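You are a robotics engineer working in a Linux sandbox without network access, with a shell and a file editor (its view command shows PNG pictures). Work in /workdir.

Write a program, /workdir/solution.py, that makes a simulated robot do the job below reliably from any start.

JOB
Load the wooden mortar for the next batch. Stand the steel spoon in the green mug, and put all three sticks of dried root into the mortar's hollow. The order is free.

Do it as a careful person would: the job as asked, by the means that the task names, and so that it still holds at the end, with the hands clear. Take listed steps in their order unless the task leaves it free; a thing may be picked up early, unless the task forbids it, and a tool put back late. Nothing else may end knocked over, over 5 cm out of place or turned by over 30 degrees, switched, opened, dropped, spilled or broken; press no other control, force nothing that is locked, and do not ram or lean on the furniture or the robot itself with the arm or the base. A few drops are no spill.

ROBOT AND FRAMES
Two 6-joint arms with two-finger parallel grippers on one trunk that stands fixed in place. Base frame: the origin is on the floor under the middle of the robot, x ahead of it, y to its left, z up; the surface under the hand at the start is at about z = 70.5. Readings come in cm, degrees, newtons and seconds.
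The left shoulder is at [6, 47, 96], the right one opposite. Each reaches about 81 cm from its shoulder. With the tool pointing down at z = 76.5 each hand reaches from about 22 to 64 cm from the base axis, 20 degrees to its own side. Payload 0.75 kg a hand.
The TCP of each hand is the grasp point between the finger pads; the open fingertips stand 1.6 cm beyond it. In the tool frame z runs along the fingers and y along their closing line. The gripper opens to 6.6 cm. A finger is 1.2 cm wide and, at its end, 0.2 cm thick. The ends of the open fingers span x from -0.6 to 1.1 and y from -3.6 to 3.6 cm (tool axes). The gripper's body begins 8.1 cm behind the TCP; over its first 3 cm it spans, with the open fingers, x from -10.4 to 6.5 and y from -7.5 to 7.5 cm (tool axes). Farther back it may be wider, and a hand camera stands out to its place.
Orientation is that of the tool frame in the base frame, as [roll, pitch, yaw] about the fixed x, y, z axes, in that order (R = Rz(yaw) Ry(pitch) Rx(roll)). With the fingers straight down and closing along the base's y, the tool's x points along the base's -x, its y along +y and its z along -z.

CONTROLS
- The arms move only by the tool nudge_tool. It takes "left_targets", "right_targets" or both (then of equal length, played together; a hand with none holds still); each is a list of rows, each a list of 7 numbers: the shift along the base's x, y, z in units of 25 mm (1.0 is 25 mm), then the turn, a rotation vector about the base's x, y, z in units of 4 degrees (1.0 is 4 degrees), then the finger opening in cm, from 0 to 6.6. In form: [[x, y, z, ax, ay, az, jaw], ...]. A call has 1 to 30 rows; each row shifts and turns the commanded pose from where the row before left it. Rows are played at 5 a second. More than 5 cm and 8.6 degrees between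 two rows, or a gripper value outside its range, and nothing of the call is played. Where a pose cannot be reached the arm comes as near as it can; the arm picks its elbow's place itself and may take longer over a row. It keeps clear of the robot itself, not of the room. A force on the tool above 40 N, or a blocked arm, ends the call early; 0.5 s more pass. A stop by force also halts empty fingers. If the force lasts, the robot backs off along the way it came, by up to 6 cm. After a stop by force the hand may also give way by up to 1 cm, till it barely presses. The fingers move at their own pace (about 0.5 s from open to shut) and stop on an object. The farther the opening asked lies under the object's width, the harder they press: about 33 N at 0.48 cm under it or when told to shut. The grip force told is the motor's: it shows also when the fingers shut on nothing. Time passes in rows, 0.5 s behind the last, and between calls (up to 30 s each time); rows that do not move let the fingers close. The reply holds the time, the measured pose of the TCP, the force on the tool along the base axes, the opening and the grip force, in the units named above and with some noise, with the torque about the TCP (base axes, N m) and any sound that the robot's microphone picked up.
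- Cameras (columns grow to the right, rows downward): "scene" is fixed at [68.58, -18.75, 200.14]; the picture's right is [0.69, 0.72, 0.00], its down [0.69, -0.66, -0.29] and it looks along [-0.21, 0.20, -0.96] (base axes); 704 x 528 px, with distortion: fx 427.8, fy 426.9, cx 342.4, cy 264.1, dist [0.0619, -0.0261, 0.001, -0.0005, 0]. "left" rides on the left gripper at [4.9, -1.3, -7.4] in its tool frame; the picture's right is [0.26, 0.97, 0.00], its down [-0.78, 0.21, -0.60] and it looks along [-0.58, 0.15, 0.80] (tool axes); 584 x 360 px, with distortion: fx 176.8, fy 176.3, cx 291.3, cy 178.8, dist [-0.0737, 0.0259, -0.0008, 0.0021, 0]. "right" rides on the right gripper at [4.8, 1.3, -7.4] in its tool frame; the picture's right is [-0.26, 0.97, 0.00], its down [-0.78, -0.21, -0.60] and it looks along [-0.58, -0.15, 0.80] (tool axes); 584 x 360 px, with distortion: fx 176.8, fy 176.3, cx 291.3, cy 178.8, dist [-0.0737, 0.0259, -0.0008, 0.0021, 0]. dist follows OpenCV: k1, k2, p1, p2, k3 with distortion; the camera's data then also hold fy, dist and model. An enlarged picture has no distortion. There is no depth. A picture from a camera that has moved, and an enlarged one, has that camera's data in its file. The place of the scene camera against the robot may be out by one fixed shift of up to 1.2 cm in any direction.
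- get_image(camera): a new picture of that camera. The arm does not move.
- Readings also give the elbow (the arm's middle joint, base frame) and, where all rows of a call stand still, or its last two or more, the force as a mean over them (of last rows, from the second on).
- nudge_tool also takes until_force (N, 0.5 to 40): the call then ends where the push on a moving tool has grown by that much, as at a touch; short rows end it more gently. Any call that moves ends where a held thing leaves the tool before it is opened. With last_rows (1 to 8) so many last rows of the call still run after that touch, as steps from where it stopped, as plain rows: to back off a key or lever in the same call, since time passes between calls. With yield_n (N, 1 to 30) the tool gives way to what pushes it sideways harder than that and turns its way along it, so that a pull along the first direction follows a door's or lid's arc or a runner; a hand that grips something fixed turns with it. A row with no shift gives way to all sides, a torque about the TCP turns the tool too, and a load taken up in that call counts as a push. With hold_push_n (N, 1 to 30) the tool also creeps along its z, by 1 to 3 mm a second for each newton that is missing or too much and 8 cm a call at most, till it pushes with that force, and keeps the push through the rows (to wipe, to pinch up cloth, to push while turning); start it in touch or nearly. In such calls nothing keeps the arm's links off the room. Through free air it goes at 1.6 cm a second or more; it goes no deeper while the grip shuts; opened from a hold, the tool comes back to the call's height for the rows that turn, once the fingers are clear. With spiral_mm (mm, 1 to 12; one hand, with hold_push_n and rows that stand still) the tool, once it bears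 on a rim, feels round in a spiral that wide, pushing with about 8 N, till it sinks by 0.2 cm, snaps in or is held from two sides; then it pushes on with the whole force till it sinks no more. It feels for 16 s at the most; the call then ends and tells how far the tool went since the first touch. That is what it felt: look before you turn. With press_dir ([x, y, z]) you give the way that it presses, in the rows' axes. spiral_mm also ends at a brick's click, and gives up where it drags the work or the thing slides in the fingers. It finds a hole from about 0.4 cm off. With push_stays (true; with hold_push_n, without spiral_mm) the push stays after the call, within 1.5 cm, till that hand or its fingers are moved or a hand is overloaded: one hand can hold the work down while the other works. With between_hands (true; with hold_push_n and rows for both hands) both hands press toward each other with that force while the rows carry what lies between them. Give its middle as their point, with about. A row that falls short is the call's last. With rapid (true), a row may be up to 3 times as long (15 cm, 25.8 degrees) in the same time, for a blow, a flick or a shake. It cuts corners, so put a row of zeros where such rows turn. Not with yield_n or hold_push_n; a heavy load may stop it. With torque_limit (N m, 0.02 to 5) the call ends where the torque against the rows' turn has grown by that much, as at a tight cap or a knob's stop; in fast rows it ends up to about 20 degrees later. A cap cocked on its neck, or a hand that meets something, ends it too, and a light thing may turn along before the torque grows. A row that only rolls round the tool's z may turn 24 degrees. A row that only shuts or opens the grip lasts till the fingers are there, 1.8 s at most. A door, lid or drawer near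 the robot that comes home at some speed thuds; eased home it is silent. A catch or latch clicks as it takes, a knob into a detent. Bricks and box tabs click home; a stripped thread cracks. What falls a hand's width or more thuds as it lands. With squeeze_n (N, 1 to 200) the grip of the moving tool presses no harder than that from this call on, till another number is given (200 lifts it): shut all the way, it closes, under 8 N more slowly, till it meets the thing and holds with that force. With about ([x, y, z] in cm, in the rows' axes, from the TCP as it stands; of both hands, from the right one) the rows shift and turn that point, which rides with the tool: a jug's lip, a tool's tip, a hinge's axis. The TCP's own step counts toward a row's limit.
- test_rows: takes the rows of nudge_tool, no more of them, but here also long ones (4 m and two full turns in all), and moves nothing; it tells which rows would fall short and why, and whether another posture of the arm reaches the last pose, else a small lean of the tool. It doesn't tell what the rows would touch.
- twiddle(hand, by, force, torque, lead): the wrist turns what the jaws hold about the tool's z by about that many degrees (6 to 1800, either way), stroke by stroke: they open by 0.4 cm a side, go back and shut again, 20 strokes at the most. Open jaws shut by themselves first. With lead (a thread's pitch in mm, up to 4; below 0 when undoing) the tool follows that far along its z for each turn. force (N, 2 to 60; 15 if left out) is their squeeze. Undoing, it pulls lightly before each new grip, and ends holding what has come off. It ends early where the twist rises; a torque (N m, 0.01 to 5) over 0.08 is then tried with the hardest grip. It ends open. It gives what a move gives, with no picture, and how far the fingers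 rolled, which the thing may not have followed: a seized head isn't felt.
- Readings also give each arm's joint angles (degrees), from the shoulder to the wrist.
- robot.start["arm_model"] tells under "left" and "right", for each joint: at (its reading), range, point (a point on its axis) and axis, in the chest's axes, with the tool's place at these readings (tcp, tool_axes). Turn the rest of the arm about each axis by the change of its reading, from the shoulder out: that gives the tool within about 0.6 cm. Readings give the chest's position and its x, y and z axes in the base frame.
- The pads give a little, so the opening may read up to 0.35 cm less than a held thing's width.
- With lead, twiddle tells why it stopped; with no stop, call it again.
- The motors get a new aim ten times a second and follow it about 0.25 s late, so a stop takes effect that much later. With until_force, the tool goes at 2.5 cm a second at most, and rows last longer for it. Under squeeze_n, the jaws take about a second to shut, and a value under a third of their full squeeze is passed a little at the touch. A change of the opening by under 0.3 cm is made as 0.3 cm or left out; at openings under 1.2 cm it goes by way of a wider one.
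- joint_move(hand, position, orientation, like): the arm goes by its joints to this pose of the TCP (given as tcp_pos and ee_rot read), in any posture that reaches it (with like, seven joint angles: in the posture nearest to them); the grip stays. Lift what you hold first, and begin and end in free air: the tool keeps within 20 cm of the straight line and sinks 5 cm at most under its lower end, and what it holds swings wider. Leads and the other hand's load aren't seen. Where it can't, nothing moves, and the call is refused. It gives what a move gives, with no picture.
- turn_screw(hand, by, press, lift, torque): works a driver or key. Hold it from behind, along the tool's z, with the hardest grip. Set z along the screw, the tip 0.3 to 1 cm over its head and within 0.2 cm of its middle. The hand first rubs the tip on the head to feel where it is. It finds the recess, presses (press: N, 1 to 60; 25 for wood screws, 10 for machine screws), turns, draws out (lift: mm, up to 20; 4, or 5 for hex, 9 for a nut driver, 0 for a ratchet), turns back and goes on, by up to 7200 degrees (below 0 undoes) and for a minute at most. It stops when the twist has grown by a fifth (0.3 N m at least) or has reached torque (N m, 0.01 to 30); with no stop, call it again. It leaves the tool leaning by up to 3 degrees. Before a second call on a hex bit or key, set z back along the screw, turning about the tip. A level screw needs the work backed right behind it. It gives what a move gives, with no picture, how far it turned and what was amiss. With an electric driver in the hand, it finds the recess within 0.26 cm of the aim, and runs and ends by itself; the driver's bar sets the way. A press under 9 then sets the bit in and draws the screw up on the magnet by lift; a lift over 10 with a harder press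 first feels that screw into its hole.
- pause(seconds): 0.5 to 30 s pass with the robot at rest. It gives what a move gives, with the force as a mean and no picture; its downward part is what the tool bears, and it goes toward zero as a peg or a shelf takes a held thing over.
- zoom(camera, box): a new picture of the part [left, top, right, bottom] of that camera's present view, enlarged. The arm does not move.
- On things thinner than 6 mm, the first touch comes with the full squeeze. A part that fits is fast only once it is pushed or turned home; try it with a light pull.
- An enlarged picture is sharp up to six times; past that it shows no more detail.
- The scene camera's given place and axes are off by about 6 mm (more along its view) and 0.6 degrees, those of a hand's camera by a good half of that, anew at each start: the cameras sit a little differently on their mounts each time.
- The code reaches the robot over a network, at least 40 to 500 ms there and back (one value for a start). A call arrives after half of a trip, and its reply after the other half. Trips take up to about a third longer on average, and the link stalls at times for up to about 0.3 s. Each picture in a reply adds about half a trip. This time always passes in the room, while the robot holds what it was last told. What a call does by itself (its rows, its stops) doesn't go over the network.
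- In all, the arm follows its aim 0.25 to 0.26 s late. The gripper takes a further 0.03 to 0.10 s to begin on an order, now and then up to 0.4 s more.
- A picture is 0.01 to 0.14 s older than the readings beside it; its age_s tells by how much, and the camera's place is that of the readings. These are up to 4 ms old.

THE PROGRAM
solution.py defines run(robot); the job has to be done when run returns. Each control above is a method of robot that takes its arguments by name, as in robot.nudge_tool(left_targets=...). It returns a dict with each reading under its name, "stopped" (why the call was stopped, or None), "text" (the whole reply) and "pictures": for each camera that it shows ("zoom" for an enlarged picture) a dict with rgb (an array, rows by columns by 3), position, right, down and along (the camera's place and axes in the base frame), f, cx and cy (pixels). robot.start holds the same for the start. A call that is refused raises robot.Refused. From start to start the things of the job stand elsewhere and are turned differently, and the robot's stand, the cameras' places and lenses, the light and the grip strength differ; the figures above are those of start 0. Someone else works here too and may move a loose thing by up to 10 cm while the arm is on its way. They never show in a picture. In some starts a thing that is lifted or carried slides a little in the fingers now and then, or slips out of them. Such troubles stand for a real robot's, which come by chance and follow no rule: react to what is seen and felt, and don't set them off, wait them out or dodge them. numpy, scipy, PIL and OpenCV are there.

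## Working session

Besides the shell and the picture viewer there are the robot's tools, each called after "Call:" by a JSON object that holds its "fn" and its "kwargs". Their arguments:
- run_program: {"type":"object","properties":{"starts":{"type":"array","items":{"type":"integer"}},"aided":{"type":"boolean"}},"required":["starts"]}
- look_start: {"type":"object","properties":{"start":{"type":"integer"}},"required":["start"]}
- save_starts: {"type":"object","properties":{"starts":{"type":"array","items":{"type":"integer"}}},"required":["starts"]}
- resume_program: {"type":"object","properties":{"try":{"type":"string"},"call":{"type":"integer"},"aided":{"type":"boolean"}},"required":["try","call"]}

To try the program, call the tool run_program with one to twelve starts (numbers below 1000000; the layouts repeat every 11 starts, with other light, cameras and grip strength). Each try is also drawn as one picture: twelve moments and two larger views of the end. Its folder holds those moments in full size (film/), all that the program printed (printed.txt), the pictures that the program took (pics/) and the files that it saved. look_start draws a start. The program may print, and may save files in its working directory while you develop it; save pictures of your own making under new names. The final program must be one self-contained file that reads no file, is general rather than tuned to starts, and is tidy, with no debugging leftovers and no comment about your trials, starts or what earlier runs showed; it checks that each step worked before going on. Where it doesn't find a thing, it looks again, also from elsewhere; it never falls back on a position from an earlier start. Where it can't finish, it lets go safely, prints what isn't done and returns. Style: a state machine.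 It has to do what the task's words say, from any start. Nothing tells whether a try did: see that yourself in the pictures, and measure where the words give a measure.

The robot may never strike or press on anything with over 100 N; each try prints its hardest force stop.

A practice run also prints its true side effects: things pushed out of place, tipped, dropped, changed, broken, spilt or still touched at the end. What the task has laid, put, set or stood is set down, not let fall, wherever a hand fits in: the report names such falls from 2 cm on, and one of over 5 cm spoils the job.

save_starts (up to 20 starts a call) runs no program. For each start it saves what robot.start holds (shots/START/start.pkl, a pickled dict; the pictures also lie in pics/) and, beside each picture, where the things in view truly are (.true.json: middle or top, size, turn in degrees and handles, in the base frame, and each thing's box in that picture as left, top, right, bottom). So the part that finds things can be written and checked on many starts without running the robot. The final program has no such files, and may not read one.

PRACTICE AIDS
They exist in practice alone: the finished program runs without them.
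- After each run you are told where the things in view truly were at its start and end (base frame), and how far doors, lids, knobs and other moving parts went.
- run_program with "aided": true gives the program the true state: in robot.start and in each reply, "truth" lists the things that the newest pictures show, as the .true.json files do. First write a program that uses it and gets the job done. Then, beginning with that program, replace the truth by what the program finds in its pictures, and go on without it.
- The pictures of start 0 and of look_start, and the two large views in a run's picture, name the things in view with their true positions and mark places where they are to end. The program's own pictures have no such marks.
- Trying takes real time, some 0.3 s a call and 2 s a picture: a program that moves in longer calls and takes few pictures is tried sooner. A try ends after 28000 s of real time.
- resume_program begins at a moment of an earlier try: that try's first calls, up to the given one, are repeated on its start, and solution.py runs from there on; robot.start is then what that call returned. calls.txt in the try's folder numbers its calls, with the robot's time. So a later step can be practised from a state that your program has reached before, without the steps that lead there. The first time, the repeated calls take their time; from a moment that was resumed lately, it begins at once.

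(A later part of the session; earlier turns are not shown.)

```bash
cd /workdir && cat dev/parts/h_job.py
```

```text
# ---------------------------------------------------------------------------------------- job

MOST_STEPS, MOST_TROUBLES = 200, 14
# Places from which the hands look over the table, left and right together: x, y, z, yaw, pitch.
SURVEY = (((36, 42, 106, 0, 0), (38, -46, 108, 0, 0)),
          ((32, 16, 110, 0, 0), (42, -38, 98, -20, 15)),
          ((46, 12, 104, 0, 14), (34, -36, 104, 70, 10)),
          ((36, 2, 103, -40, 20), (44, -36, 108, 0, -5)),
          ((42, 32, 108, 10, 25), (30, -18, 110, 0, 0)),
          ((40, 32, 97, -80, 0), (48, -16, 106, 10, 16)),
          ((36, 34, 95, 0, 0), (36, -4, 105, 40, 12)))
SEARCH = (((50, 44, 100, 20, 5), (50, -50, 100, -20, 5)),
          ((54, 24, 100, -20, 5), (56, -30, 100, 20, 8)),
          ((50, 12, 100, -70, 15), (28, -40, 98, 0, -12)),
          ((28, 20, 98, -20, -12), (50, -20, 100, 70, 15)),
          ((30, 40, 98, 0, -12), (28, -16, 98, 20, -12)))


def station(place):
    return pose(place[:3], hand_turn(*place[3:]))


class Job:
    """The state machine: each state does one step, checks it and returns the next state.

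    survey (-> search) -> choose -> approach -> grasp -> carry -> lower -> release -> inspect -> choose ...
    A step that fails leads to recover. The job ends when a survey shows nothing left to do.
    """

    def __init__(self, link):
        self.robot, self.world = Robot(link), World()
        self.mover = Mover(self.robot, self.world)
        self.arm = self.thing = self.plan = self.goal = None
        self.views = []
        self.calibrated = self.just_surveyed = False
        self.troubles = self.setbacks = 0

    def run(self):
        state = self.survey
        for _ in range(MOST_STEPS):
            try:
                dbg('==', state.__name__)
                state = state()
            except (Trouble, self.robot.link.Refused) as trouble:
                print(f"{state.__name__}: {trouble}")
                dbg('TROUBLE', trouble)
                self.troubles += 1
                state = self.recover if self.troubles <= MOST_TROUBLES + 3 else None
            if state is None:
                break
        print("Not done: " + "; ".join(self.world.undone()) if self.world.undone() else "Done.")

    # -- looking round

    def park(self, arm):
        home = station(SURVEY[0][self.robot.arms.index(arm)])
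        if norm(difference(arm.tool, home)[0]) > 3:
            self.mover.travel(arm, home, OPEN)

    def tour(self, places):
        """Take pictures from the places; tells whether all pictures together show every thing."""
        arms = self.robot.arms
        for pair in places:
            self.mover.run({arm: arm.sweep(arm.q, arm.solve(station(place)), 4.0) for arm, place in zip(arms, pair)}, OPEN)
            self.views += [self.robot.picture(arm) for arm in arms]
        self.just_surveyed = True
        if not self.calibrated:
            self.calibrated = calibrate(arms, self.views) > (0.85 if places is SURVEY else 0.5)
        return self.calibrated and self.world.take_stock(self.views)

    def survey(self):
        if self.arm:
            self.park(self.arm)
        self.views = []
        return self.choose if self.tour(SURVEY) else self.search

    def search(self):
        self.tour(SEARCH)
        return self.choose if self.world.mortar is not None else None

    def choose(self):
        """The spoon first, as it lies over the hollow; then the sticks, the farthest first."""
        world = self.world
        things = [world.spoon] * (world.spoon is not None and world.mug is not None)
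        if len(world.laid) < STICKS:
            things += sorted(world.sticks, key=lambda stick: (-stick.floor, -norm((stick.frame - world.mortar)[:2, 3])))
        for thing in things if self.troubles < MOST_TROUBLES else ():
            plan = make_plan(world, self.robot, thing)
            if plan:
                dbg('plan', thing.name, thing.frame[:3, 3], plan.arm.name, plan.relay, plan.cost, thing.tool(plan.grip)[:3, 2], plan.pull)
                self.arm, self.thing, self.plan = plan.arm, thing, plan
                self.just_surveyed, self.setbacks = False, 0
                return self.approach
        return None if self.just_surveyed else self.survey

    # -- taking

    def entry(self):
        return self.thing.entry(self.plan.grip)

    def above(self, tool, by):
        """The pose so high over a grip. Near a wall the hand comes and goes on the side that it leans to."""
        ways = UP, tool[:3, 2] / tool[2, 2]
        room = self.world.clearance(self.arm, np.array([shifted(tool, 4.0 * way) for way in ways]), OPEN, self.thing)
        return raised(self.arm, shifted(tool, by * (ways[np.argmax(np.minimum(room, 4.0))] - UP)), by)

    def still_there(self, view, radius):
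        """Find the thing anew; tells whether the plan for it still holds."""
        frame = self.thing.seen_again(view, self.world, radius)
        if frame is None:
            raise Trouble(f"the {self.thing.name} is no longer where it was")
        shift, turn = difference(self.thing.frame, frame)
        dbg('seen', shift, turn)
        self.thing.frame = frame
        room = self.world.clearance(self.arm, self.entry()[None], self.plan.grip.jaw, self.thing)[0]
        return norm(shift) < 1.5 and abs(turn[2]) < 12 and room > -0.6 and self.arm.solve(self.entry()) is not None

    def approach(self):
        self.park(self.robot.other(self.arm))
        view = self.mover.look(self.arm, self.thing.frame[:3, 3], self.thing.reach, shifted(self.entry(), 10 * UP))
        return self.hover if self.still_there(view, 12) else self.choose

    def hover(self):
        """Take a last look from just above. The grip counts as failed until it has lifted the thing."""
        self.mover.travel(self.arm, self.above(self.entry(), 4.0), OPEN)
        if not self.still_there(self.robot.picture(self.arm), 6):
            return self.choose
        self.world.failed_grips.append(self.entry())
        return self.rake if self.plan.grip.rakes else self.grasp

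    def rake(self):
        """Pull the thing into the open; the next approach shows how far it has come."""
        arm, mover, entry = self.arm, self.mover, self.entry()
        mover.straight(arm, shifted(entry, 2.5 * UP), jaw=self.plan.grip.jaw)
        mover.settle(arm, shifted(entry, 2.5 * UP), 0.4)
        mover.straight(arm, entry, 0.6)
        mover.straight(arm, shifted(arm.tool, self.plan.pull), 0.8)
        mover.straight(arm, raised(arm, arm.tool, 6.0))
        self.thing.frame = shifted(self.thing.frame, self.plan.pull)
        return self.choose

    def grasp(self):
        arm, thing, grip, mover = self.arm, self.thing, self.plan.grip, self.mover
        entry, tool = self.entry(), thing.tool(grip)
        mover.straight(arm, self.above(entry, 2.2), jaw=grip.jaw)
        mover.settle(arm, self.above(entry, 2.2), 0.5)
        mover.descend(arm, entry, 0.6)
        mover.settle(arm, entry, 0.4)
        if entry[2, 3] > tool[2, 3] + 0.1:
            mover.grip(arm, thing.width + 0.7, shifted(arm.tool, (tool - entry)[:3, 3]))
        mover.grip(arm, 0.0)
        dbg('width', arm.width, arm.force, difference(arm.tool, tool)[0])
        if not thing.is_held(arm):
            raise Trouble(f"the fingers have missed the {thing.name}")
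        across = tool[:3, 1] * (tool[:3, 1] @ (tool - arm.tool)[:3, 3])
        arm.load = thing, inverse(thing.frame) @ shifted(arm.tool, across)
        mover.straight(arm, self.above(arm.tool, 4.0))
        self.world.failed_grips.pop()
        return self.carry

    # -- bringing

    @property
    def to_mug(self):
        return isinstance(self.thing, Spoon) and not self.plan.relay

    @property
    def askew(self):
        """A spoon that has rolled on edge between the fingers may hang anyhow."""
        return isinstance(self.thing, Spoon) and self.arm.width < Spoon.on_edge

    def find_rest(self):
        """The tool's pose with the load on the mortar's top, or else where it came from."""
        arm, thing = self.arm, self.thing
        frames = thing.resting_places(self.world)
        tool = best_place(self.world, arm, thing, arm.load[1], (frames, np.zeros(len(frames))))[1]
        return thing.frame @ arm.load[1] if tool is None else tool

    def find_goal(self):
        """The tool's pose for setting the load down. Where this grip cannot finish after all, a second one has to."""
        arm, world = self.arm, self.world
        for self.plan.relay in (True,) if self.plan.relay else (False, True):
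            goals = relay_goals(world, self.robot, self.thing) if self.plan.relay else self.thing.goals(world)
            cost, tool = best_place(world, arm, self.thing, arm.load[1], goals)
            if tool is not None:
                dbg('goal', cost, tool[:3, 3], tool[:3, 2])
                return tool
        raise Trouble(f"there is no way to set the {self.thing.name} down")

    def carry(self):
        """Bring the load to where the camera sees its goal, and see that the goal has not moved."""
        if self.askew:
            return self.lay_down
        arm, world = self.arm, self.world
        near = self.find_goal()
        site = world.mug if self.to_mug else world.mortar
        near[2, 3] = MORTAR_TOP + 7
        to_hollow = not (self.to_mug or self.plan.relay)
        if to_hollow:
            # A stick must not hang high over the hollow, so the look is taken on the way there.
            near[:2, 3] = site[:2, 3] + (HOLLOW + 8) * unit((arm.tool - site)[:2, 3])
        view = self.mover.look(arm, site[:3, 3], MUG_RADIUS + 1 if self.to_mug else HOLLOW, near, 3.0 if to_hollow else 1.0)
        seen = (world.see_mug if self.to_mug else world.see_mortar)([view], around(site, 22))
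        if not seen:
            raise Trouble(f"the {'mug' if self.to_mug else 'mortar'} is no longer where it was")
        shift = difference(site, world.mug if self.to_mug else world.mortar)[0]
        dbg('site moved', shift)
        return self.lower if norm(shift) < 1.5 and not self.askew else self.carry

    def lay_down(self):
        """Lay a spoon that is held on edge on the mortar's top, so that it can be taken anew."""
        arm, mover, rest = self.arm, self.mover, self.find_rest()
        mover.straight(arm, raised(arm, arm.tool, max(0.0, MORTAR_TOP + 11 - arm.tool[2, 3])), 2.0)
        mover.travel(arm, raised(arm, rest, 9.0))
        mover.straight(arm, shifted(rest, UP * (SPOON[:, 1].max() - SPOON_RISE)), 0.6)
        self.plan.relay = True
        return self.release

    def lower(self):
        arm, mover, goal = self.arm, self.mover, self.find_goal()
        height = OVER_MUG if self.to_mug else 4.0
        mover.travel(arm, raised(arm, goal, height))
        mover.settle(arm, raised(arm, goal, height), 0.4)
        if self.askew:
            return self.lay_down
        if self.to_mug:
            mover.descend(arm, raised(arm, goal, 6.0), 0.8)
        mover.descend(arm, raised(arm, goal, 2.0), 0.8)
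        mover.straight(arm, goal, 0.5)
        if self.to_mug and mug_is_gone(self.robot.picture(arm), self.world.mug):
            raise Trouble("the mug is not around the spoon")
        return self.release

    def release(self):
        arm, thing, world = self.arm, self.thing, self.world
        thing.frame, thing.floor = arm.tool @ inverse(arm.load[1]), MORTAR_TOP
        if self.to_mug:
            world.spoon = None
        self.mover.withdraw(arm)
        return self.choose if self.plan.relay else self.inspect

    def inspect(self):
        """See that the thing has stayed where it was put."""
        arm, world = self.arm, self.world
        if self.to_mug:
            view = self.mover.look(arm, world.mug[:3, 3] + 3 * UP, 7.0, shifted(arm.tool, 5 * UP))
            arrived = world.standing = world.see_mug([view], around(world.mug, 12)) and spoon_stands([view], world.mug)
        else:
            world.sticks.remove(self.thing)
            view = self.mover.look(arm, self.thing.frame[:3, 3], self.thing.reach, arm.tool)
            arrived = stick_is_laid([view], world.mortar, self.thing.frame)
            world.laid += [world.stick_in_hollow(self.thing.frame)] * bool(arrived)
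        if not arrived:
            raise Trouble(f"the {self.thing.name} is not seen where it was put")
        self.mover.lookouts.clear()
        return self.choose

    # -- after trouble

    def recover(self):
        """Get clear. What is still held is tried again, or else put back; the rest is looked for anew."""
        arm = self.arm
        self.robot.pause(0.5)
        if arm is None:
            return self.survey
        if not (arm.load and self.thing.is_held(arm)):
            if arm.tool[2, 3] < MORTAR_TOP + 6:
                self.mover.withdraw(arm)
            arm.load = None
            return self.survey
        self.setbacks += 1
        clear = raised(arm, arm.tool, max(0.0, MORTAR_TOP + 10 - arm.tool[2, 3]))
        if self.setbacks < 5 and clear is not None:
            self.mover.straight(arm, clear)
        if self.setbacks < 3 and self.troubles < MOST_TROUBLES:
            return self.carry
        return self.put_back

    def put_back(self):
        rest = self.find_rest()
        self.mover.travel(self.arm, raised(self.arm, rest, 4.0))
        self.mover.straight(self.arm, rest, 0.5)
        self.mover.withdraw(self.arm)
        return self.survey


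def run(robot):
    Job(robot).run()
```

```bash
cd /workdir && cat dev/parts/e_world.py dev/parts/f_plan.py
```

```text
# -------------------------------------------------------------------------------------- room

WORK_AREA = np.array([18.0, -74.0]), np.array([84.0, 64.0])
STICKS = 3
STAND = pose((-4.0, 0.0, 43.0)), np.array([21.0, 60.0, 40.0])
# Rail, motor, bracket, camera and wrist in the right tool's axes: lowest and highest corner.
HAND_BOXES = (((-1.8, -7.5, -10.2), (1.8, 7.5, -7.8)), ((-6.5, -2.2, -13.5), (2.0, 2.2, -9.8)),
              ((-11.0, -2.2, -14.0), (-6.5, 2.2, -9.8)), ((3.5, 0.3, -9.5), (6.4, 2.5, -7.3)),
              ((-3.5, -2.5, -22.0), (1.3, 2.5, -13.5)))


def box_distance(local, half):
    gap = np.abs(local) - half
    return norm(np.maximum(gap, 0)) + np.minimum(gap.max(-1), 0)


def post_distance(points, top, radius):
    gap = np.stack([norm(points[..., :2] - top[:2]) - radius, points[..., 2] - top[2]], -1)
    return norm(np.maximum(gap, 0)) + np.minimum(gap.max(-1), 0)


def rod_distance(points, start, end, radius):
    along = np.clip((points - start) @ (end - start) / ((end - start) @ (end - start)), 0, 1)
    return norm(points - start - along[..., None] * (end - start)) - radius


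def mortar_distance(local):
    return np.maximum(box_distance(local + 10 * UP, np.append(MORTAR_HALF, 10.0)), HOLLOW - norm(local - 0.3 * UP))


def mug_distance(local, with_spoon):
    if with_spoon:
        return post_distance(local, 10 * UP, 9.5)
    handle = box_distance(local - [4.0, 0, -5.5], [MUG_HANDLE - 4.0, 0.8, 4.5])
    return np.minimum(post_distance(local, np.zeros(3), MUG_RADIUS), handle)


@functools.cache
def hand_points(sign, jaw):
    """Points on the hand in the tool's axes, but for the fingertips, and the room that each needs."""
    fingers = []
    for z in (0.6, -0.4, -1.5, -2.5, -3.6, -5.2, -6.5):
        low, high, inner, outer = (np.interp(-z, -FINGER_SECTIONS[:, 0], values) for values in FINGER_SECTIONS.T[1:])
        fingers += [(x, side * (jaw / 2 + y), z) for side in (-1, 1) for x in (low, high) for y in (inner, outer)]
    body = [point for low, high in HAND_BOXES for point in itertools.product(
        *(np.linspace(a, b, 2 + int((b - a) / 3.1)) for a, b in zip(low, high)))]
    points = np.vstack([fingers, body]) * [1, sign, 1]
    return points, np.interp(-points[:, 2], [-0.6, 6.0], [0.3, 1.0])


class World:
    """What is known of the things on the table."""

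    def __init__(self):
        self.mortar = self.mug = self.spoon = None
        self.standing = False
        self.tubs, self.sticks, self.laid, self.failed_grips = [], [], [], []

    def undone(self):
        parts = [] if self.standing else ["the spoon does not stand in the mug"]
        return parts + [f"only {len(self.laid)} of the sticks are in the hollow"] * (len(self.laid) < STICKS)

    def take_stock(self, views):
        """Find all things anew in the pictures of a survey; tells whether none is missing."""
        if not self.see_mortar(views, WORK_AREA):
            return False
        for arm in {view.arm for view in views}:
            balance_colours(arm, views, self.mortar)
        self.mug, self.tubs = find_mug(views, WORK_AREA), find_tubs(views)
        seen = self.mug is not None and spoon_stands(views, self.mug)
        self.spoon = None if seen else self.lying_spoon(views)
        self.standing = seen or (self.standing and self.mug is not None and self.spoon is None)
        self.sticks = [Stick(frame, floor) for floor, area in ((MORTAR_TOP, around(self.mortar, 28)), (TABLE, WORK_AREA))
                       for frame in find_sticks(views, area, floor, self.mortar)]
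        rest = max(0, STICKS - len(self.sticks))
        self.laid = [stick for stick in self.laid if stick_is_laid(views, self.mortar, stick.frame)][:rest]
        while len(self.laid) < rest:
            frame = find_laid_stick(views, self.mortar, [stick.frame for stick in self.laid])
            if frame is None:
                break
            self.laid.append(self.stick_in_hollow(frame))
        return self.mug is not None and bool(self.standing or self.spoon) and len(self.sticks + self.laid) >= STICKS

    def see_mortar(self, views, area):
        found = find_mortar(views, area, self.mortar)
        if found is not None:
            for stick in self.laid:
                stick.frame = shifted(stick.frame, (found - self.mortar)[:3, 3])
            self.mortar = found
        return found is not None

    def see_mug(self, views, area):
        """A single picture shows the handle poorly, so a mug that has not moved keeps its yaw."""
        found = find_mug(views, area)
        if found is not None:
            self.mug = pose(found[:3, 3], (self.mug if norm((found - self.mug)[:3, 3]) < 1.5 else found)[:3, :3])
        return found is not None

    def stick_in_hollow(self, frame):
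        """A stick at that place in the hollow, as low as what is there lets it lie."""
        above = pose(np.append(frame[:2, 3], MORTAR_TOP), rot(2, heading(frame[:, 0])))
        rest = self.lowered(above[None], Stick.points, None, 0.6)[0]
        return Stick(rest, rest[2, 3] - STICK_HALF[2])

    def spoon_candidates(self, views):
        """Support, pose and floor of what may be the spoon. Far from the mug the pestle may pass for it."""
        yield *find_spoon(views, around(self.mortar, 30), MORTAR_TOP, self.mortar), MORTAR_TOP
        yield *find_spoon_in_hollow(views, self.mortar), MORTAR_TOP
        if self.mug is not None:
            yield *find_spoon(views, around(self.mug, 28), TABLE, self.mortar), TABLE
        support, frame = find_spoon(views, WORK_AREA, TABLE, self.mortar)
        yield support - 0.08, frame, TABLE

    def lying_spoon(self, views):
        best, spoon = SPOON_SUPPORT, None
        for support, frame, floor in self.spoon_candidates(views):
            if support > best:
                best, spoon = support, Spoon(frame, min(floor, frame[2, 3] - SPOON_RISE))
            if best > SPOON_SUPPORT + 0.1:
                break
        return spoon

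    def obstacles(self, but):
        """Middle, radius and distance function of everything except the thing named by but."""
        yield STAND[0], 65.0, lambda points: box_distance(apply(inverse(STAND[0]), points), STAND[1])
        for top, radius in self.tubs:
            yield pose(top), radius + 1.5, lambda points: post_distance(points, top + UP, radius + 1.5)
        if self.mortar is not None:
            yield self.mortar, 22.0, lambda points: mortar_distance(apply(inverse(self.mortar), points))
        if self.mug is not None:
            yield self.mug, 9.0, lambda points: mug_distance(apply(inverse(self.mug), points), self.spoon is None)
        for thing in [self.spoon, *self.sticks, *self.laid]:
            if thing and thing is not but:
                yield thing.frame, 10.0, thing.distance

    def distance(self, points, but=None):
        """Distance of points from the table and from what is on it, up to some cm."""
        flat = points.reshape(-1, 3)
        nearest, low, high = points[..., 2] - TABLE, flat[:, :2].min(axis=0), flat[:, :2].max(axis=0)
        for frame, radius, distance in self.obstacles(but):
            if norm(frame[:2, 3] - np.clip(frame[:2, 3], low, high)) < radius + 5:
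                nearest = np.minimum(nearest, distance(points))
        return nearest

    def clearance(self, arm, tools, jaws, but=None):
        """For each tool pose, the room that the hand has beyond what it needs; that of the fingers counts most."""
        shapes = [hand_points(arm.sign, round(float(jaw), 1)) for jaw in np.broadcast_to(jaws, len(tools))]
        points, needed = np.array([shape[0] for shape in shapes]), shapes[0][1]
        room = self.distance(spread_out(tools, points), but) - needed
        return (room * np.interp(-points[0, :, 2], [-0.6, 4.0], [4.0, 1.0])).min(axis=1)

    def peril(self, points):
        """How bad it would be to lose a load at the points: high up, toward the table's front edge, or over the hollow."""
        away = points - self.mortar[:3, 3]
        return (0.15 * np.maximum(0, away[:, 2] - 6) + 0.25 * np.maximum(0, -away[:, 0] - 4)
                + 0.8 * np.clip(HOLLOW + 4 - norm(away[:, :2]), 0, 4))

    def lowered(self, frames, points, but, overlap=0.0):
        """The poses let down until the points rest on something."""
        frames = frames.copy()
        for _ in range(12):
            frames[:, 2, 3] -= self.distance(spread_out(frames, points), but).min(axis=1) + overlap
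        return frames


# ------------------------------------------------------------------------------------- things

@dataclass
class Grip:
    """A way to hold or to rake a thing: the tool's pose against the thing, and the opening to come in with."""
    tool: np.ndarray
    jaw: float
    cost: float
    rakes: bool = False


class Thing:
    """Something to be carried that lies on a level surface; x runs along it."""

    def __init__(self, frame, floor):
        self.frame, self.floor = frame, floor

    def is_held(self, arm):
        return self.widths[0] < arm.width < self.widths[1]

    @property
    def footprint(self):
        return pose(np.append(self.frame[:2, 3], self.floor), rot(2, heading(self.frame[:, 0])))

    @property
    def stance(self):
        """The frame in which its grips are given."""
        return pose(self.frame[:3, 3], self.footprint[:3, :3])

    def grip(self, station, turn, jaw, cost):
        """The grip with the thing's middle line between the pads and the fingertips just off the surface."""
        tips = np.vstack([(FINGER[0] + [0, self.width / 2, 0]) * [1, side, 1] for side in (-1, 1)])
        height = self.floor + self.tip_gap - (tips @ turn[2]).min() - self.frame[2, 3]
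        beside = self.pinch_point(station) - turn[:, 0] * FINGERTIP[0]
        return Grip(pose(beside + turn[:, 2] * (height - beside[2]) / turn[2, 2], turn), jaw, cost)

    def rakes(self, side):
        """Ways to set both fingertips on its back, or better just behind it, in order to pull it to that side."""
        turns = [(hand_turn(facing, pitch), 0.01 * abs(pitch)) for facing in (-90, 90) for pitch in range(-40, 41, 10)]
        tips = [(station, -side * behind * (self.width / 2 + 0.5), self.back - 0.7 - 0.5 * behind, 0.1 * abs(station) - behind)
                for station in (-4.0, -2.0, 0.0, 2.0) for behind in (0.0, 0.5, 1.0)]
        return [Grip(pose(tip - min(FINGER[0, ::2] @ turn.T, key=lambda corner: corner[2]), turn), 4.0, 1 + cost + tilt, True)
                for turn, tilt in turns for *tip, cost in tips]

    def tool(self, grip):
        return (self.footprint if grip.rakes else self.stance) @ grip.tool

    def entry(self, grip):
        """The pose for the open fingers: higher by as much as the lower finger sinks when they open."""
        tool = self.tool(grip)
        return shifted(tool, UP * abs(tool[2, 1]) * (grip.jaw - self.width) / 2)

    def resting_places(self, world):
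        """Poses on the flat ends of the mortar's top, where it can be taken with a second grip."""
        face = rot(0, 180 * (self.frame[2, 2] < 0))
        frames = np.array([world.mortar @ pose((side * x, y, self.rise), rot(2, yaw + turn) @ face)
                           for side in (-1, 1) for x, y, yaw in self.end_places for turn in (0, 180)])
        return frames[world.distance(spread_out(frames, self.points) + 1.5 * UP, self).min(axis=1) > 1.2]


class Stick(Thing):
    name = "stick of root"
    width, widths = 2.7, (1.5, 4.0)
    reach, rise, back, tip_gap = 6.0, STICK_HALF[2], 2 * STICK_HALF[2], 0.25
    end_places = [(14.0, y, 90) for y in (-5.5, -3, 0, 3, 5.5)] + [(12.5, 7, 135), (12.5, -7, 45), (11.5, 8.5, 0), (11.5, -8.5, 0)]
    points = np.array([(x, y, z) for x in np.linspace(-4.8, 4.8, 7) for y, z in ((-1.4, -0.5), (-0.6, -1.15), (0.6, -1.15), (1.4, -0.5))])

    def distance(self, points):
        return box_distance(apply(inverse(self.frame), points), STICK_HALF - 0.8) - 0.8

    def pinch_point(self, station):
        return np.array([station, 0.0, 0.0])

    def grips(self):
        return [self.grip(station, hand_turn(facing, pitch, roll), jaw,
                          0.06 * station**2 + 0.01 * abs(pitch) + 0.05 * abs(roll) + 0.3 * (6.0 - jaw))
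                for station in (-3.0, -1.5, 0.0, 1.5, 3.0) for facing in (0, 180) for pitch in (-28, -14, 0, 14, 24, 34)
                for roll in (-30, -20, -10, 0, 10, 20, 30) for jaw in (6.0, 4.4)]

    def goals(self, world):
        """Resting poses in the hollow, and their cost: the farther a stick could still slide down, the worse."""
        frames = np.array([pose(world.mortar[:3, 3], rot(2, yaw)) @ pose((x, y, 2.0)) for yaw in range(0, 360, 12)
                           for x in (-2.0, -1.0, 0.0, 1.0, 2.0) for y in (-4.0, -3.0, -1.5, 0.0, 1.5, 3.0, 4.0)])
        frames = world.lowered(frames, self.points, self)
        rise = frames[:, 2, 3] - frames[:, 2, 3].min()
        return frames[rise < 1.6], 0.8 * rise[rise < 1.6]

    def seen_again(self, view, world, radius):
        """The stick's pose in a new picture; its neighbours are put right too where they have moved."""
        found = find_sticks([view], around(self.frame, radius + 8), self.floor, world.mortar)
        known = [stick for stick in world.sticks if stick.floor == self.floor]
        apart = np.array([[min(norm((frame - stick.frame)[:3, 3]), 13.0) for frame in found] for stick in known])
        own = None
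        for i, j in zip(*linear_sum_assignment(np.sqrt(apart))):
            frame = found[j] @ pose(turn=rot(2, 180 * (found[j][:3, 0] @ known[i].frame[:3, 0] < 0)))
            if known[i] is self and apart[i, j] < 13.0:
                own = frame
            elif 2.5 < apart[i, j] < 13.0:
                known[i].frame = frame
        return own


class Spoon(Thing):
    name = "spoon"
    width, widths, on_edge = 0.8, (0.08, 1.6), 0.45
    reach, rise, back, tip_gap = 9.0, SPOON_RISE, 1.1, 0.05
    end_places = [(13.8, y, 90) for y in (-1.0, 0.0, 1.0)]
    points = np.vstack([SPOON[::2], SPOON[::2] * [1, -1, 1], [[6.3, 0, -0.9]]])

    def distance(self, points):
        handle, neck, bowl = apply(self.frame, [[-9.0, 0, -0.3], [5.5, 0, 0], [7.5, 0, 0]])
        return np.minimum(rod_distance(points, handle, neck, 0.7), rod_distance(points, neck, bowl, 2.0))

    @property
    def stance(self):
        """The spoon rests on one side of its bowl. The fingers tilt with it, or the thin handle rolls between them."""
        return self.frame @ pose(turn=rot(0, 180 * (self.frame[2, 2] < 0)))

    def pinch_point(self, station):
        return np.array([station, 0.0, np.sign(self.frame[2, 2]) * np.interp(station, SPOON[:, 0], SPOON[:, 2])])

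    def grips(self):
        """Leaning toward the handle's end spares the wrist later; facing that end, the camera sees the bowl."""
        return [self.grip(station, hand_turn(facing, lean if facing == 0 else -lean, roll), 3.6,
                          0.02 * abs(lean - 34) + 0.08 * abs(roll) + 1.0 * (facing == 0) + 0.3 * abs(station + 2))
                for station in (1.0, -2.0, -3.0, -5.0, -7.0) for facing in (0, 180) for lean in (-34, -22, -10, 0, 10, 18, 26, 34)
                for roll in (-35, -24, -14, -7, 0, 7, 14, 24, 35)]

    def goals(self, world):
        """Poses in the mug with the bowl's tip on its floor, leaning as the spoon will when let go."""
        frames = spoons_in_mug(world.mug, range(0, 360, 10), (19, 24), (0, 180))
        return frames, 5.0 * (frames[:, 2, 0] - frames[:, 2, 0].min())

    def seen_again(self, view, world, radius):
        """The spoon's pose in a new picture, which shows better than a survey which way up it lies."""
        flat = shifted(self.footprint, SPOON_RISE * UP)
        guesses = [self.frame] + [flat @ pose(turn=rot(0, roll)) for roll in SPOON_ROLLS if abs(self.frame[2, 0]) < 0.12]
        fits = [fit_outline(SPOON_OUTLINE, guess, [view], (0.4, 0.4, 0, 4, 0, 2)) for guess in guesses]
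        dbg('again', np.array([fit[0] for fit in fits]))
        if max(support for support, _ in fits) < SPOON_SUPPORT + 0.1:
            fits.append(find_spoon([view], around(self.frame, radius + 10), self.floor, world.mortar))
        support, frame = max(fits, key=lambda fit: fit[0])
        return frame if support > SPOON_SUPPORT else None


# ---------------------------------------------------------------------------------- planning

HIGHEST_COST, RELAY_COST, AWKWARD_COST = 7.0, 1.6, 2.6
OVER_MUG = 11.0  # the spoon goes straight down by so much


@dataclass
class Plan:
    """Which arm takes a thing how, and whether it only lays it ready for a second grip or rakes it by pull."""
    arm: Arm = None
    grip: Grip = None
    relay: bool = False
    cost: float = math.inf
    pull: np.ndarray = None


def raised(arm, tool, by):
    """The pose higher by so much, drawn toward the shoulder near the end of the reach, where friction feels like a blow."""
    inward = unit((arm.shoulder - tool[:3, 3]) * [1, 1, 0])
    poses = [shifted(tool, UP * by + inward * pull) for pull in np.arange(0, 0.35 * by + 0.1, 0.5)]
    easy = (higher for higher in poses if arm.solve(higher, spare=min(2.5, 0.3 * by)) is not None)
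    return next(easy, poses[-1] if arm.solve(poses[-1]) is not None else None)


def ranked(world, arm, thing, tools, jaws, costs):
    """Yield cost and index of the tool poses that are free and within reach, the best first."""
    spare = arm.upper + arm.fore - norm(tools[:, :3, 3] - tools[:, :3, 2] * arm.hand - arm.shoulder)
    costs = costs + np.where(spare > 1.0, 0.15 * np.maximum(0, 4.0 - spare), np.inf)
    order, waiting = np.argsort(costs)[:np.isfinite(costs).sum()], []
    for first in range(0, len(order), 24):
        batch = order[first:first + 24]
        for index, room in zip(batch, world.clearance(arm, tools[batch], np.broadcast_to(jaws, len(tools))[batch], thing)):
            q = arm.solve(tools[index]) if room > 0 else None
            if q is not None and q[4] > LEAST_WRIST_BEND + 8 and raised(arm, tools[index], 9.0) is not None:
                heapq.heappush(waiting, (costs[index] + 0.7 * max(0, 1.5 - room) + 0.002 * abs(q[5]), index))
        while waiting and (first + 24 >= len(order) or waiting[0][0] <= costs[order[first + 24]]):
            yield heapq.heappop(waiting)


def picks(world, arm, thing, grips):
    """Like ranked, for grips; those that resemble one that has failed come later."""
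    tools = np.array([thing.entry(grip) for grip in grips])
    costs = np.array([grip.cost for grip in grips])
    for failed in world.failed_grips:
        costs += 0.8 * np.exp(-norm(tools[:, :3, 3] - failed[:3, 3]) / 3 - 2 * norm(tools[:, :3, 2] - failed[:3, 2]))
    return ranked(world, arm, thing, tools, [grip.jaw for grip in grips], costs)


def best_place(world, arm, thing, hold, goals):
    """Cost and tool pose for the best of the goals; hold is the tool's pose in the thing's frame."""
    frames, costs = goals
    for cost, index in ranked(world, arm, thing, frames @ hold, thing.width + 1.4, costs):
        tool, upright = frames[index] @ hold, frames[index][2, 0] < -0.5
        if not upright or arm.solve(shifted(tool, OVER_MUG * UP), spare=2.5) is not None:
            return cost, tool
    return math.inf, None


def best_plan(world, arm, thing, goals, relay=False):
    best, grips = Plan(), thing.grips()
    for cost, index in picks(world, arm, thing, grips):
        if cost >= best.cost or cost > HIGHEST_COST:
            break
        cost += best_place(world, arm, thing, inverse(thing.frame) @ thing.tool(grips[index]), goals)[0]
        if cost < best.cost:
            best = Plan(arm, grips[index], relay, cost)
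    return best


def relay_goals(world, robot, thing):
    """The places on the mortar's top from which an arm can finish with a new grip, and what that costs."""
    frames = thing.resting_places(world)
    goals, laid = thing.goals(world), type(thing)(frames[0], MORTAR_TOP)
    costs = np.full(len(frames), np.inf)
    for taker, grip in itertools.product(robot.arms, sorted(laid.grips(), key=lambda grip: grip.cost)[:30]):
        hold = inverse(laid.frame) @ laid.tool(grip)
        finish = best_place(world, taker, thing, hold, goals)[0]
        for cost, index in ranked(world, taker, thing, frames @ hold, grip.jaw, np.full(len(frames), grip.cost + finish)):
            costs[index] = min(costs[index], cost)
    return frames, costs


def pulls(world, thing, side):
    """Gain and shift of the free ways by which a thing could be raked to that side, the best first."""
    def cramped(points):
        """Only what is tall hinders a grip, so the room is taken at some height."""
        return np.maximum(0.0, 9.0 - world.distance(points + 9.0 * UP, thing))

    middle, body = apply(thing.footprint, (-1.0, 0, 0)), apply(thing.frame, thing.points) + 1.5 * UP
    table_edge = min(body[:, 0].min(), apply(world.mortar, rectangle(MORTAR_HALF))[:, 0].min() + 3.0)
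    found = []
    for length, angle in itertools.product((3.0, 5.0, 7.0, 9.0), range(-45, 46, 15)):
        pull = length * side * rot(2, angle) @ thing.footprint[:3, 1]
        way = body + np.linspace(0, 1, 5)[:, None, None] * pull
        room = world.distance(way, thing).min(axis=1)
        if room.min() >= min(room[0], 0.8) and way[-1, :, 0].min() >= table_edge:
            found.append((cramped(middle) - cramped(middle + pull) - 0.2 * length - 0.02 * abs(angle), pull))
    return sorted(found, key=lambda option: -option[0])


def rake_plan(world, robot, thing):
    """The best way to rake a thing away from a wall. The plan has no grip if nothing is to be gained."""
    best = Plan(cost=0.0)
    for side, arm in itertools.product((-1, 1), robot.arms):
        rakes, ways = thing.rakes(side), pulls(world, thing, side)
        for cost, index in itertools.islice(picks(world, arm, thing, rakes), 8):
            for gain, pull in (way for way in ways if cost - way[0] < best.cost):
                tools = np.array([shifted(thing.entry(rakes[index]), share * pull) for share in (0.3, 0.6, 1.0)])
                if world.clearance(arm, tools, OPEN, thing).min() > 0 and arm.solve(tools[-1], spare=2.5) is not None:
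                    best = Plan(arm, rakes[index], False, cost - gain, pull)
    return best


def make_plan(world, robot, thing):
    """The best way to bring a thing to its goal, in one go if that is not too tight; None if there is none."""
    easiest = min(next(picks(world, arm, thing, thing.grips()), [math.inf])[0] for arm in robot.arms)
    if easiest > AWKWARD_COST and thing.floor < TABLE + 2:
        plan = rake_plan(world, robot, thing)
        if plan.grip:
            return plan
    goals = thing.goals(world)
    plan = min((best_plan(world, arm, thing, goals) for arm in robot.arms), key=lambda plan: plan.cost)
    if plan.cost > 2 * RELAY_COST:
        goals = relay_goals(world, robot, thing)
        relay = min((best_plan(world, arm, thing, goals, relay=True) for arm in robot.arms), key=lambda plan: plan.cost)
        plan = relay if relay.cost + RELAY_COST < plan.cost else plan
    return plan if plan.grip else None
```

```bash
cd /workdir && cat dev/parts/a_geometry.py dev/parts/b_arm.py dev/parts/g_move.py dev/sabwall.py dev/spoononly.py dev/logger.py
```

```text
"""Stand the spoon in the mug and lay the three sticks of root into the mortar's hollow.

Lengths are in cm, angles in degrees, poses are 4 x 4 matrices in the robot's base frame.
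"""
import copy
import functools
import heapq
import itertools
import math
from dataclasses import dataclass

import cv2
import numpy as np
from scipy import ndimage
from scipy.optimize import linear_sum_assignment
from scipy.spatial.transform import Rotation

TABLE = 70.5
OPEN = 6.6
UP = np.array([0.0, 0.0, 1.0])
DOWN = np.diag([-1.0, 1.0, -1.0])


class Trouble(Exception):
    """A step did not work; the state machine decides how to go on."""


# ---------------------------------------------------------------------------------- geometry

def rot(axis, angle):
    """Rotation about the x (0), y (1) or z (2) axis."""
    c, s = math.cos(math.radians(angle)), math.sin(math.radians(angle))
    i, j = (axis + 1) % 3, (axis + 2) % 3
    turn = np.eye(3)
    turn[i, i], turn[i, j], turn[j, i], turn[j, j] = c, -s, s, c
    return turn


def turn_of(vector):
    return Rotation.from_rotvec(vector, degrees=True).as_matrix()


def vector_of(turn):
    return Rotation.from_matrix(turn).as_rotvec(degrees=True)


def pose(position=(0, 0, 0), turn=np.eye(3)):
    result = np.eye(4)
    result[:3, :3], result[:3, 3] = turn, position
    return result


def apply(frame, points):
    return np.asarray(points) @ frame[:3, :3].T + frame[:3, 3]


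def spread_out(frames, points):
    """The points as placed by each of many poses."""
    return points @ frames[:, :3, :3].transpose(0, 2, 1) + frames[:, None, :3, 3]


def inverse(frame):
    return pose(-frame[:3, :3].T @ frame[:3, 3], frame[:3, :3].T)


def shifted(frame, by):
    return pose(frame[:3, 3] + by, frame[:3, :3])


def difference(start, end):
    """Shift and rotation vector, in the base axes, that lead from one pose to another."""
    return end[:3, 3] - start[:3, 3], vector_of(end[:3, :3] @ start[:3, :3].T)


def moved(frame, shift, turn):
    return pose(frame[:3, 3] + shift, turn_of(turn) @ frame[:3, :3])


def norm(vector):
    return np.sqrt(np.einsum("...i,...i", vector, vector))


def unit(vector):
    return vector / np.maximum(norm(vector), 1e-9)[..., None]


def heading(vector):
    return math.degrees(math.atan2(vector[1], vector[0]))


def hand_turn(yaw, pitch=0.0, roll=0.0):
    """Fingers down and facing yaw, then swung forward by pitch and to the left by roll."""
    return rot(2, yaw) @ rot(0, roll) @ rot(1, -pitch) @ DOWN


# -------------------------------------------------------------------------------------- arms

LAST_LINK_TO_TOOL = np.array([[0.0, 0.0, 1.0], [0.0, 1.0, 0.0], [-1.0, 0.0, 0.0]])
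ELBOW_KINK = 11.22
LEAST_WRIST_BEND = 14.0
FRICTION = np.array([0.12, 0.9, 0.35, 0.1, 0.15, 0.1])  # how far each joint trails its command


class Arm:
    """Kinematics and state of one arm. Its true joint angles are the readings plus offset."""

    def __init__(self, name, start):
        model = start["arm_model"][name]
        points = np.array(model["point"])
        self.name = name
        self.sign = 1.0 if name == "right" else -1.0
        self.shoulder = points[1] + np.round(start["chest position"], 1)
        self.upper, self.fore = norm(points[3] - points[1]), norm(points[5] - points[3])
        self.hand = norm(np.array(model["tcp"]) - points[5])
        self.low, self.high = np.delete(np.array(model["range"]), 2, axis=0).T + [[7.0], [-7.0]]
        self.low[4] = LEAST_WRIST_BEND
        self.offset = np.zeros(6)
        self.mount = np.eye(4)
        self.white = np.ones(3, np.float32)
        self.slack = np.zeros(6)
        self.jaw = OPEN
        self.load = self.view = None
        self.update(start)
        self.aim = self.reading

    def update(self, reply):
        name = self.name
        self.reading = pose(reply[name + "_tcp_pos"],
                            Rotation.from_euler("xyz", reply[name + "_ee_rot"], degrees=True).as_matrix())
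        self.angles = np.delete(np.array(reply[name + "_joint angles"], float), 2)
        self.width = reply[name + "_grip_width"]
        self.force = np.array(reply[name + "_ft_force"])

    def chain(self, q):
        """Elbow, wrist and tool pose at the joint angles q."""
        waist = rot(2, self.sign * q[0])
        elbow = self.shoulder + (waist @ rot(1, q[1] + ELBOW_KINK - 90))[:, 0] * self.upper
        forearm = waist @ rot(1, q[1] + q[2] - 90)
        wrist = elbow + forearm[:, 0] * self.fore
        tool = forearm @ rot(0, self.sign * q[3]) @ rot(1, q[4]) @ rot(0, self.sign * q[5]) @ LAST_LINK_TO_TOOL
        return elbow, wrist, pose(wrist + tool[:, 2] * self.hand, tool)

    def forward(self, q):
        return self.chain(q)[2]

    def solve(self, tool, spare=0.6):
        """Joint angles for a tool pose with elbow up and wrist bent down, or None."""
        wrist = tool[:3, 3] - tool[:3, 2] * self.hand - self.shoulder
        reach, a, b = math.sqrt(wrist @ wrist), self.upper, self.fore
        if not 18.0 < reach < a + b - spare:
            return None
        waist = heading(wrist)
        rise = math.degrees(math.asin(wrist[2] / reach) + math.acos((a * a + reach**2 - b * b) / (2 * a * reach)))
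        shoulder = 90 - ELBOW_KINK - rise
        elbow = 180 + ELBOW_KINK - math.degrees(math.acos((a * a + b * b - reach**2) / (2 * a * b)))
        rest = (rot(2, waist) @ rot(1, shoulder + elbow - 90)).T @ tool[:3, :3] @ LAST_LINK_TO_TOOL.T
        bend = math.degrees(math.acos(min(1.0, max(-1.0, rest[0, 0]))))
        q = np.array([self.sign * waist, shoulder, elbow, self.sign * heading((-rest[2, 0], rest[1, 0])),
                      bend, self.sign * heading((rest[0, 2], rest[0, 1]))])
        return q if (q > self.low).all() and (q < self.high).all() and abs(q[3]) < 100 else None

    def correction(self, angles, offset):
        """What carries a pose as read at these joint readings to where it truly is."""
        return self.forward(angles + offset) @ inverse(self.forward(angles))

    @property
    def q(self):
        return self.angles + self.offset

    @property
    def tool(self):
        return self.correction(self.angles, self.offset) @ self.reading

    def aims(self, path):
        """Commanded poses that draw the arm along a path of true joint angles against its friction."""
        lead = difference(self.correction(self.angles, self.slack) @ self.reading, self.aim)
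        result = []
        for before, q in zip([self.q, *path], path):
            self.slack = np.clip(self.slack + 6.0 * (q - before), -FRICTION, FRICTION)
            result.append(moved(self.forward(q - self.offset + self.slack), *lead))
        return result

    def line(self, q, goal, step):
        """Joint angles along a straight move of the tool from the posture q, or None."""
        start = self.forward(q)
        shift, turn = difference(start, goal)
        count = max(1, math.ceil(max(norm(shift) / step, norm(turn) / (2.5 * step))))
        path = []
        for k in range(1, count + 1):
            path.append(self.solve(moved(start, shift * k / count, turn * k / count), spare=0.1))
            if path[-1] is None or np.abs(path[-1] - q).max() > 60:
                return None
            q = path[-1]
        return path

    def sweep(self, q, goal, step):
        """Joint angles along a move that is straight in the joints."""
        far = norm(self.forward(goal)[:3, 3] - self.forward(q)[:3, 3])
        count = max(1, math.ceil(max(far / step, np.abs(goal - q).max() / (2.0 * step))))
        return [q + (goal - q) * k / count for k in range(1, count + 1)]


class Robot:
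    """The controls, with the arms' commanded and measured poses kept up to date."""

    def __init__(self, link):
        self.link = link
        self.left, self.right = Arm("left", link.start), Arm("right", link.start)
        self.arms = (self.left, self.right)

    def other(self, arm):
        return self.left if arm is self.right else self.right

    def note(self, reply):
        for arm in self.arms:
            arm.update(reply)
        return reply

    def play(self, aims, **options):
        """Lead each arm through its list of (commanded pose, opening); return why it stopped, if it did."""
        rows = {}
        for arm, steps in aims.items():
            rows[arm] = []
            for aim, jaw in steps:
                shift, turn = difference(arm.aim, aim)
                parts = max(1, math.ceil(max(norm(shift) / 4.5, norm(turn) / 8.0)))
                rows[arm] += [[*map(float, shift / parts / 2.5), *map(float, turn / parts / 4.0), float(jaw)]] * parts
                arm.aim, arm.jaw = aim, jaw
        count = max(map(len, rows.values()))
        for arm in rows:
            rows[arm] += [[0.0] * 6 + [float(arm.jaw)]] * (count - len(rows[arm]))
        for first in range(0, count, 30):
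            targets = {arm.name + "_targets": rows[arm][first:first + 30] for arm in rows}
            reply = self.note(self.link.nudge_tool(**targets, **options))
            if reply["stopped"]:
                for arm in rows:
                    arm.aim, arm.slack = arm.reading, np.zeros(6)
                return str(reply["stopped"])
        return None

    def follow(self, paths, jaw=None, **options):
        """Follow paths of true joint angles."""
        return self.play({arm: [(aim, arm.jaw if jaw is None else jaw) for aim in arm.aims(path)]
                          for arm, path in paths.items()}, **options)

    def pause(self, seconds):
        self.note(self.link.pause(seconds=seconds))

    def picture(self, arm):
        arm.view = View(self.link.get_image(camera=arm.name)["pictures"][arm.name], arm)
        return arm.view


# ------------------------------------------------------------------------------------- moving

BLOCKED = 1.2  # a hand that stays so far behind its way has met something
BEARING = 12.0  # an upward force, in N, that friction does not explain


class Mover:
    """Moves the arms around the things that the world knows of."""

    def __init__(self, robot, world):
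        self.robot, self.world = robot, world
        self.lookouts = []

    def room(self, arm, tools):
        """Room left by the hand and its load at each of the poses."""
        thing, hold = arm.load or (None, None)
        room = self.world.clearance(arm, tools, max(arm.jaw, arm.width), thing)
        if thing:
            carried = spread_out(tools @ inverse(hold), thing.points)
            room = np.minimum(room, self.world.distance(carried, thing).min(axis=1))
        other = self.robot.other(arm)
        elbow, wrist, tool = other.chain(other.q)
        hand = spread_out(tools, hand_points(arm.sign, OPEN)[0])
        apart = np.minimum(rod_distance(hand, elbow, wrist, 6.0), rod_distance(hand, wrist, tool[:3, 3], 8.0))
        return np.minimum(room, apart.min(axis=1))

    def route(self, arm, goal, step):
        """Joint angles along a way to the goal: straight if there is room, else over the things."""
        for height in (0, 86, 89, 93, 98, 104, 112):
            corners = [raised(arm, tool, max(0.0, height - tool[2, 3])) for tool in (arm.tool, goal)]
            corners[0] = arm.tool if height <= arm.tool[2, 3] else corners[0]
            if any(corner is None for corner in corners):
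                continue
            up = [arm.q] if height <= arm.tool[2, 3] else arm.line(arm.q, corners[0], min(step, 2.0))
            down = arm.line(arm.solve(corners[1]), goal, min(step, 2.0))
            if not up or not down:
                continue
            for over in (arm.line(up[-1], corners[1], step), arm.sweep(up[-1], arm.solve(corners[1]), step)):
                if over:
                    tools = np.array([arm.forward(q) for q in [up[-1], *over]])
                    room = self.room(arm, tools)
                    wanted = [max(room[end], 0.0 if height else -9.0) - 0.2 + 0.2 * norm(tools[:, :3, 3] - tools[end, :3, 3])
                              for end in (0, -1)]
                    if (room >= np.minimum(np.minimum(*wanted), 2.0)).all():
                        return up + over + down
        raise Trouble(f"the {arm.name} arm finds no free way")

    def run(self, paths, jaw=None):
        stopped = self.robot.follow(paths, jaw)
        if stopped:
            raise Trouble(stopped)
        for arm in paths:
            if arm.load and not arm.load[0].is_held(arm):
                raise Trouble(f"the {arm.load[0].name} has left the fingers")

    def travel(self, arm, goal, jaw=None):
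        if goal is None:
            raise Trouble(f"the {arm.name} arm cannot reach where it has to go")
        self.run({arm: self.route(arm, goal, 2.5 if arm.load else 4.0)}, jaw)
        dbg('travel', arm.name, *difference(arm.tool, goal), arm.width)

    def straight(self, arm, goal, step=1.0, jaw=None):
        """Move in a straight line; returns how far off the goal the tool has come to rest."""
        path = arm.line(arm.q, goal, step) if goal is not None else None
        if path is None:
            raise Trouble(f"the {arm.name} arm cannot move on in a straight line")
        self.run({arm: path}, jaw)
        dbg('straight', arm.name, *difference(arm.tool, goal), 'F', arm.force, arm.width)
        return norm(difference(arm.tool, goal)[0])

    def settle(self, arm, goal, tolerance):
        """Take out what friction has left of the way, but do not press on what the hand touches."""
        for _ in range(2):
            if norm(difference(arm.tool, goal)[0]) > tolerance and arm.force[2] < BEARING:
                self.straight(arm, goal)

    def descend(self, arm, goal, step):
        if self.straight(arm, goal, step) > BLOCKED:
            raise Trouble(f"something is in the way of the {arm.name} hand")

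    def grip(self, arm, jaw, tool=None):
        """Move the fingers, and the tool a little with them. A thing that shifts between them ends a call early."""
        for _ in range(3):
            path = arm.line(arm.q, tool, 0.2) if tool is not None else None
            aims = arm.aims(path) if path else [arm.aim] * 3
            stopped = self.robot.play({arm: [(aim, jaw) for aim in aims]})
            if not stopped:
                return
        raise Trouble(stopped)

    def withdraw(self, arm):
        """Open the fingers, draw them back along themselves and rise clear of the things."""
        arm.load = None
        self.grip(arm, min(OPEN, max(arm.width + 1.4, 3.2)))
        back = shifted(arm.tool, -4.0 * arm.tool[:3, 2])
        free = arm.line(arm.q, back, 1.0) and self.room(arm, back[None])[0] > min(0.0, self.room(arm, arm.tool[None])[0])
        self.straight(arm, back if free else raised(arm, arm.tool, 3.5))
        self.straight(arm, raised(arm, arm.tool, 6.0), 2.0, OPEN)

    def viewpoint(self, arm, points, near, pull):
        """A free pose, drawn toward near by pull, from which the camera sees the points well and in a new way."""
        middle, eye = points.mean(axis=0), inverse(arm.view.tool)[:3, 3]
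        turns = [near[:3, :3]] + [hand_turn(heading(middle - arm.shoulder) + yaw, pitch)
                                  for yaw in range(-120, 121, 30) for pitch in (-15, 0, 15, 30, 45)]
        sights = np.array([distance * rot(0, sideways) @ rot(1, -forward) @ UP for distance in (17, 20, 24, 28, 33)
                           for sideways in range(-50, 51, 10) for forward in (0, 8, 16, 28)])
        tools = np.repeat([pose(turn=turn) for turn in turns], len(sights), axis=0)
        tools[:, :3, 3] = np.vstack([middle - (eye + sights) @ turn.T for turn in turns])
        local = (points - tools[:, None, :3, 3]) @ tools[:, :3, :3]
        free = arm.view.beside_hand(arm.width if arm.load else OPEN, arm.load)
        free = cv2.erode(free, np.ones((21, 21), np.uint8), borderValue=0)
        hidden = 1 - sample(free, arm.view.pixels_of_hand(local), cv2.INTER_NEAREST).mean(axis=1)
        eyes = spread_out(tools, eye[None])
        hidden += behind_mortar(self.world.mortar, eyes, (points + 2 * middle) / 3).mean(axis=1)
        slant = 1 - unit(eyes[:, 0] - middle)[:, 2]
        detour = 0.07 * norm(tools[:, :3, 3] - near[:3, 3]) + 0.006 * norm(vector_of(tools[:, :3, :3] @ near[:3, :3].T))
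        costs = 4.0 * hidden**1.5 + 2.0 * slant + 4.0 * slant**2 + pull * detour
        if arm.load:
            costs += self.world.peril(tools[:, :3, 3])
        for lookout in self.lookouts:
            costs += 2.0 * np.exp(-norm(tools[:, :3, 3] - lookout[:3, 3]) / 4)
        for index in np.argsort(costs):
            if arm.solve(tools[index], spare=2.0) is not None and self.room(arm, tools[index][None])[0] > 1.5:
                dbg('viewpoint', costs[index], tools[index][:3, 3], tools[index][:3, 2])
                return tools[index]
        return None

    def look(self, arm, middle, radius, near, pull=1.0):
        """Take a picture of what lies within the radius."""
        lookout = self.viewpoint(arm, middle + circle(radius, 25)[1:], near, pull)
        self.travel(arm, lookout, None if arm.load else OPEN)
        self.lookouts.append(lookout)
        return self.robot.picture(arm)


# dev only: lose the first load of a kind close to the mortar's wall, to practise the recovery
_travel=Mover.travel
def travel(self,arm,goal,jaw=None):
    if arm.load and isinstance(arm.load[0],KIND_P) and not getattr(self,'lost',0):
        rng=np.random.default_rng(int(abs(arm.offset.sum())*1e4)+SEED_P); d=rng.uniform(LO_P,HI_P)
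        path=self.route(arm,goal,2.5); fine=[a+(b-a)*k/5 for a,b in zip([arm.q]+path,path) for k in range(5)]
        out=np.array([(np.abs(apply(inverse(self.world.mortar),(arm.forward(q)@inverse(arm.load[1]))[:3,3])[:2])-MORTAR_HALF).max() for q in fine])
        hit=np.flatnonzero((out[1:]-d)*(out[:-1]-d)<=0)
        if len(hit):
            self.lost=1; k=hit[0]; self.robot.follow({arm:fine[5:k:5]+[fine[k]]}); dbg('SABOTAGE',d,arm.tool[:3,3])
            self.robot.play({arm:[(arm.aim,arm.width+2.5)]*2}); arm.load=None
            self.robot.pause(0.5); raise Trouble('dropped on purpose')
    return _travel(self,arm,goal,jaw)
Mover.travel=travel


# dev only: end after the spoon; hold it for a while first
_choose=Job.choose; _carry=Job.carry
def choose(self): return None if self.world.standing else _choose(self)
def carry(self):
    if HOLD_P and not getattr(self,'waited',0):
        self.waited=1
        for k in range(3):
            self.robot.pause(5.0); self.robot.picture(self.arm)
            t=[t for t in _LOG.calls[-1][2].get('truth') or [] if 'spoon' in t['name']]
            dbg('HOLD',self.arm.width,t and (t[0]['tilt'],t[0]['foot_top_z']),'hand roll',round(math.degrees(math.asin(self.arm.tool[2,1]))))
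    return _carry(self)
Job.choose=choose; Job.carry=carry
if TILT_P is not None:
    Spoon.stance=property(lambda self: Thing.stance.fget(self)@pose(turn=rot(0,TILT_P)))


import pickle as _pickle, time as _time, traceback as _tb
class _Log:
    def __init__(s, link):
        s.link=link; s.start=link.start; s.Refused=link.Refused; s.calls=[('start',{},link.start)]
    def __getattr__(s,name):
        f=getattr(s.link,name)
        def call(**kw):
            r=f(**kw); s.calls.append((name,kw,r)); return r
        return call
_run=run
_NOTES=open('notes.txt','w')
_LOG=None
def dbg(*a):
    n=len(_LOG.calls)-1 if _LOG else 0
    with np.printoptions(precision=2,suppress=True,linewidth=200): print(f'[{n}]',*a,file=_NOTES,flush=True)
def run(link):
    global _LOG
    _LOG=L=_Log(link); t=_time.process_time()
    try: _run(L)
    finally:
        dbg('cpu',_time.process_time()-t)
        _pickle.dump(L.calls,open('log.pkl','wb'))
```

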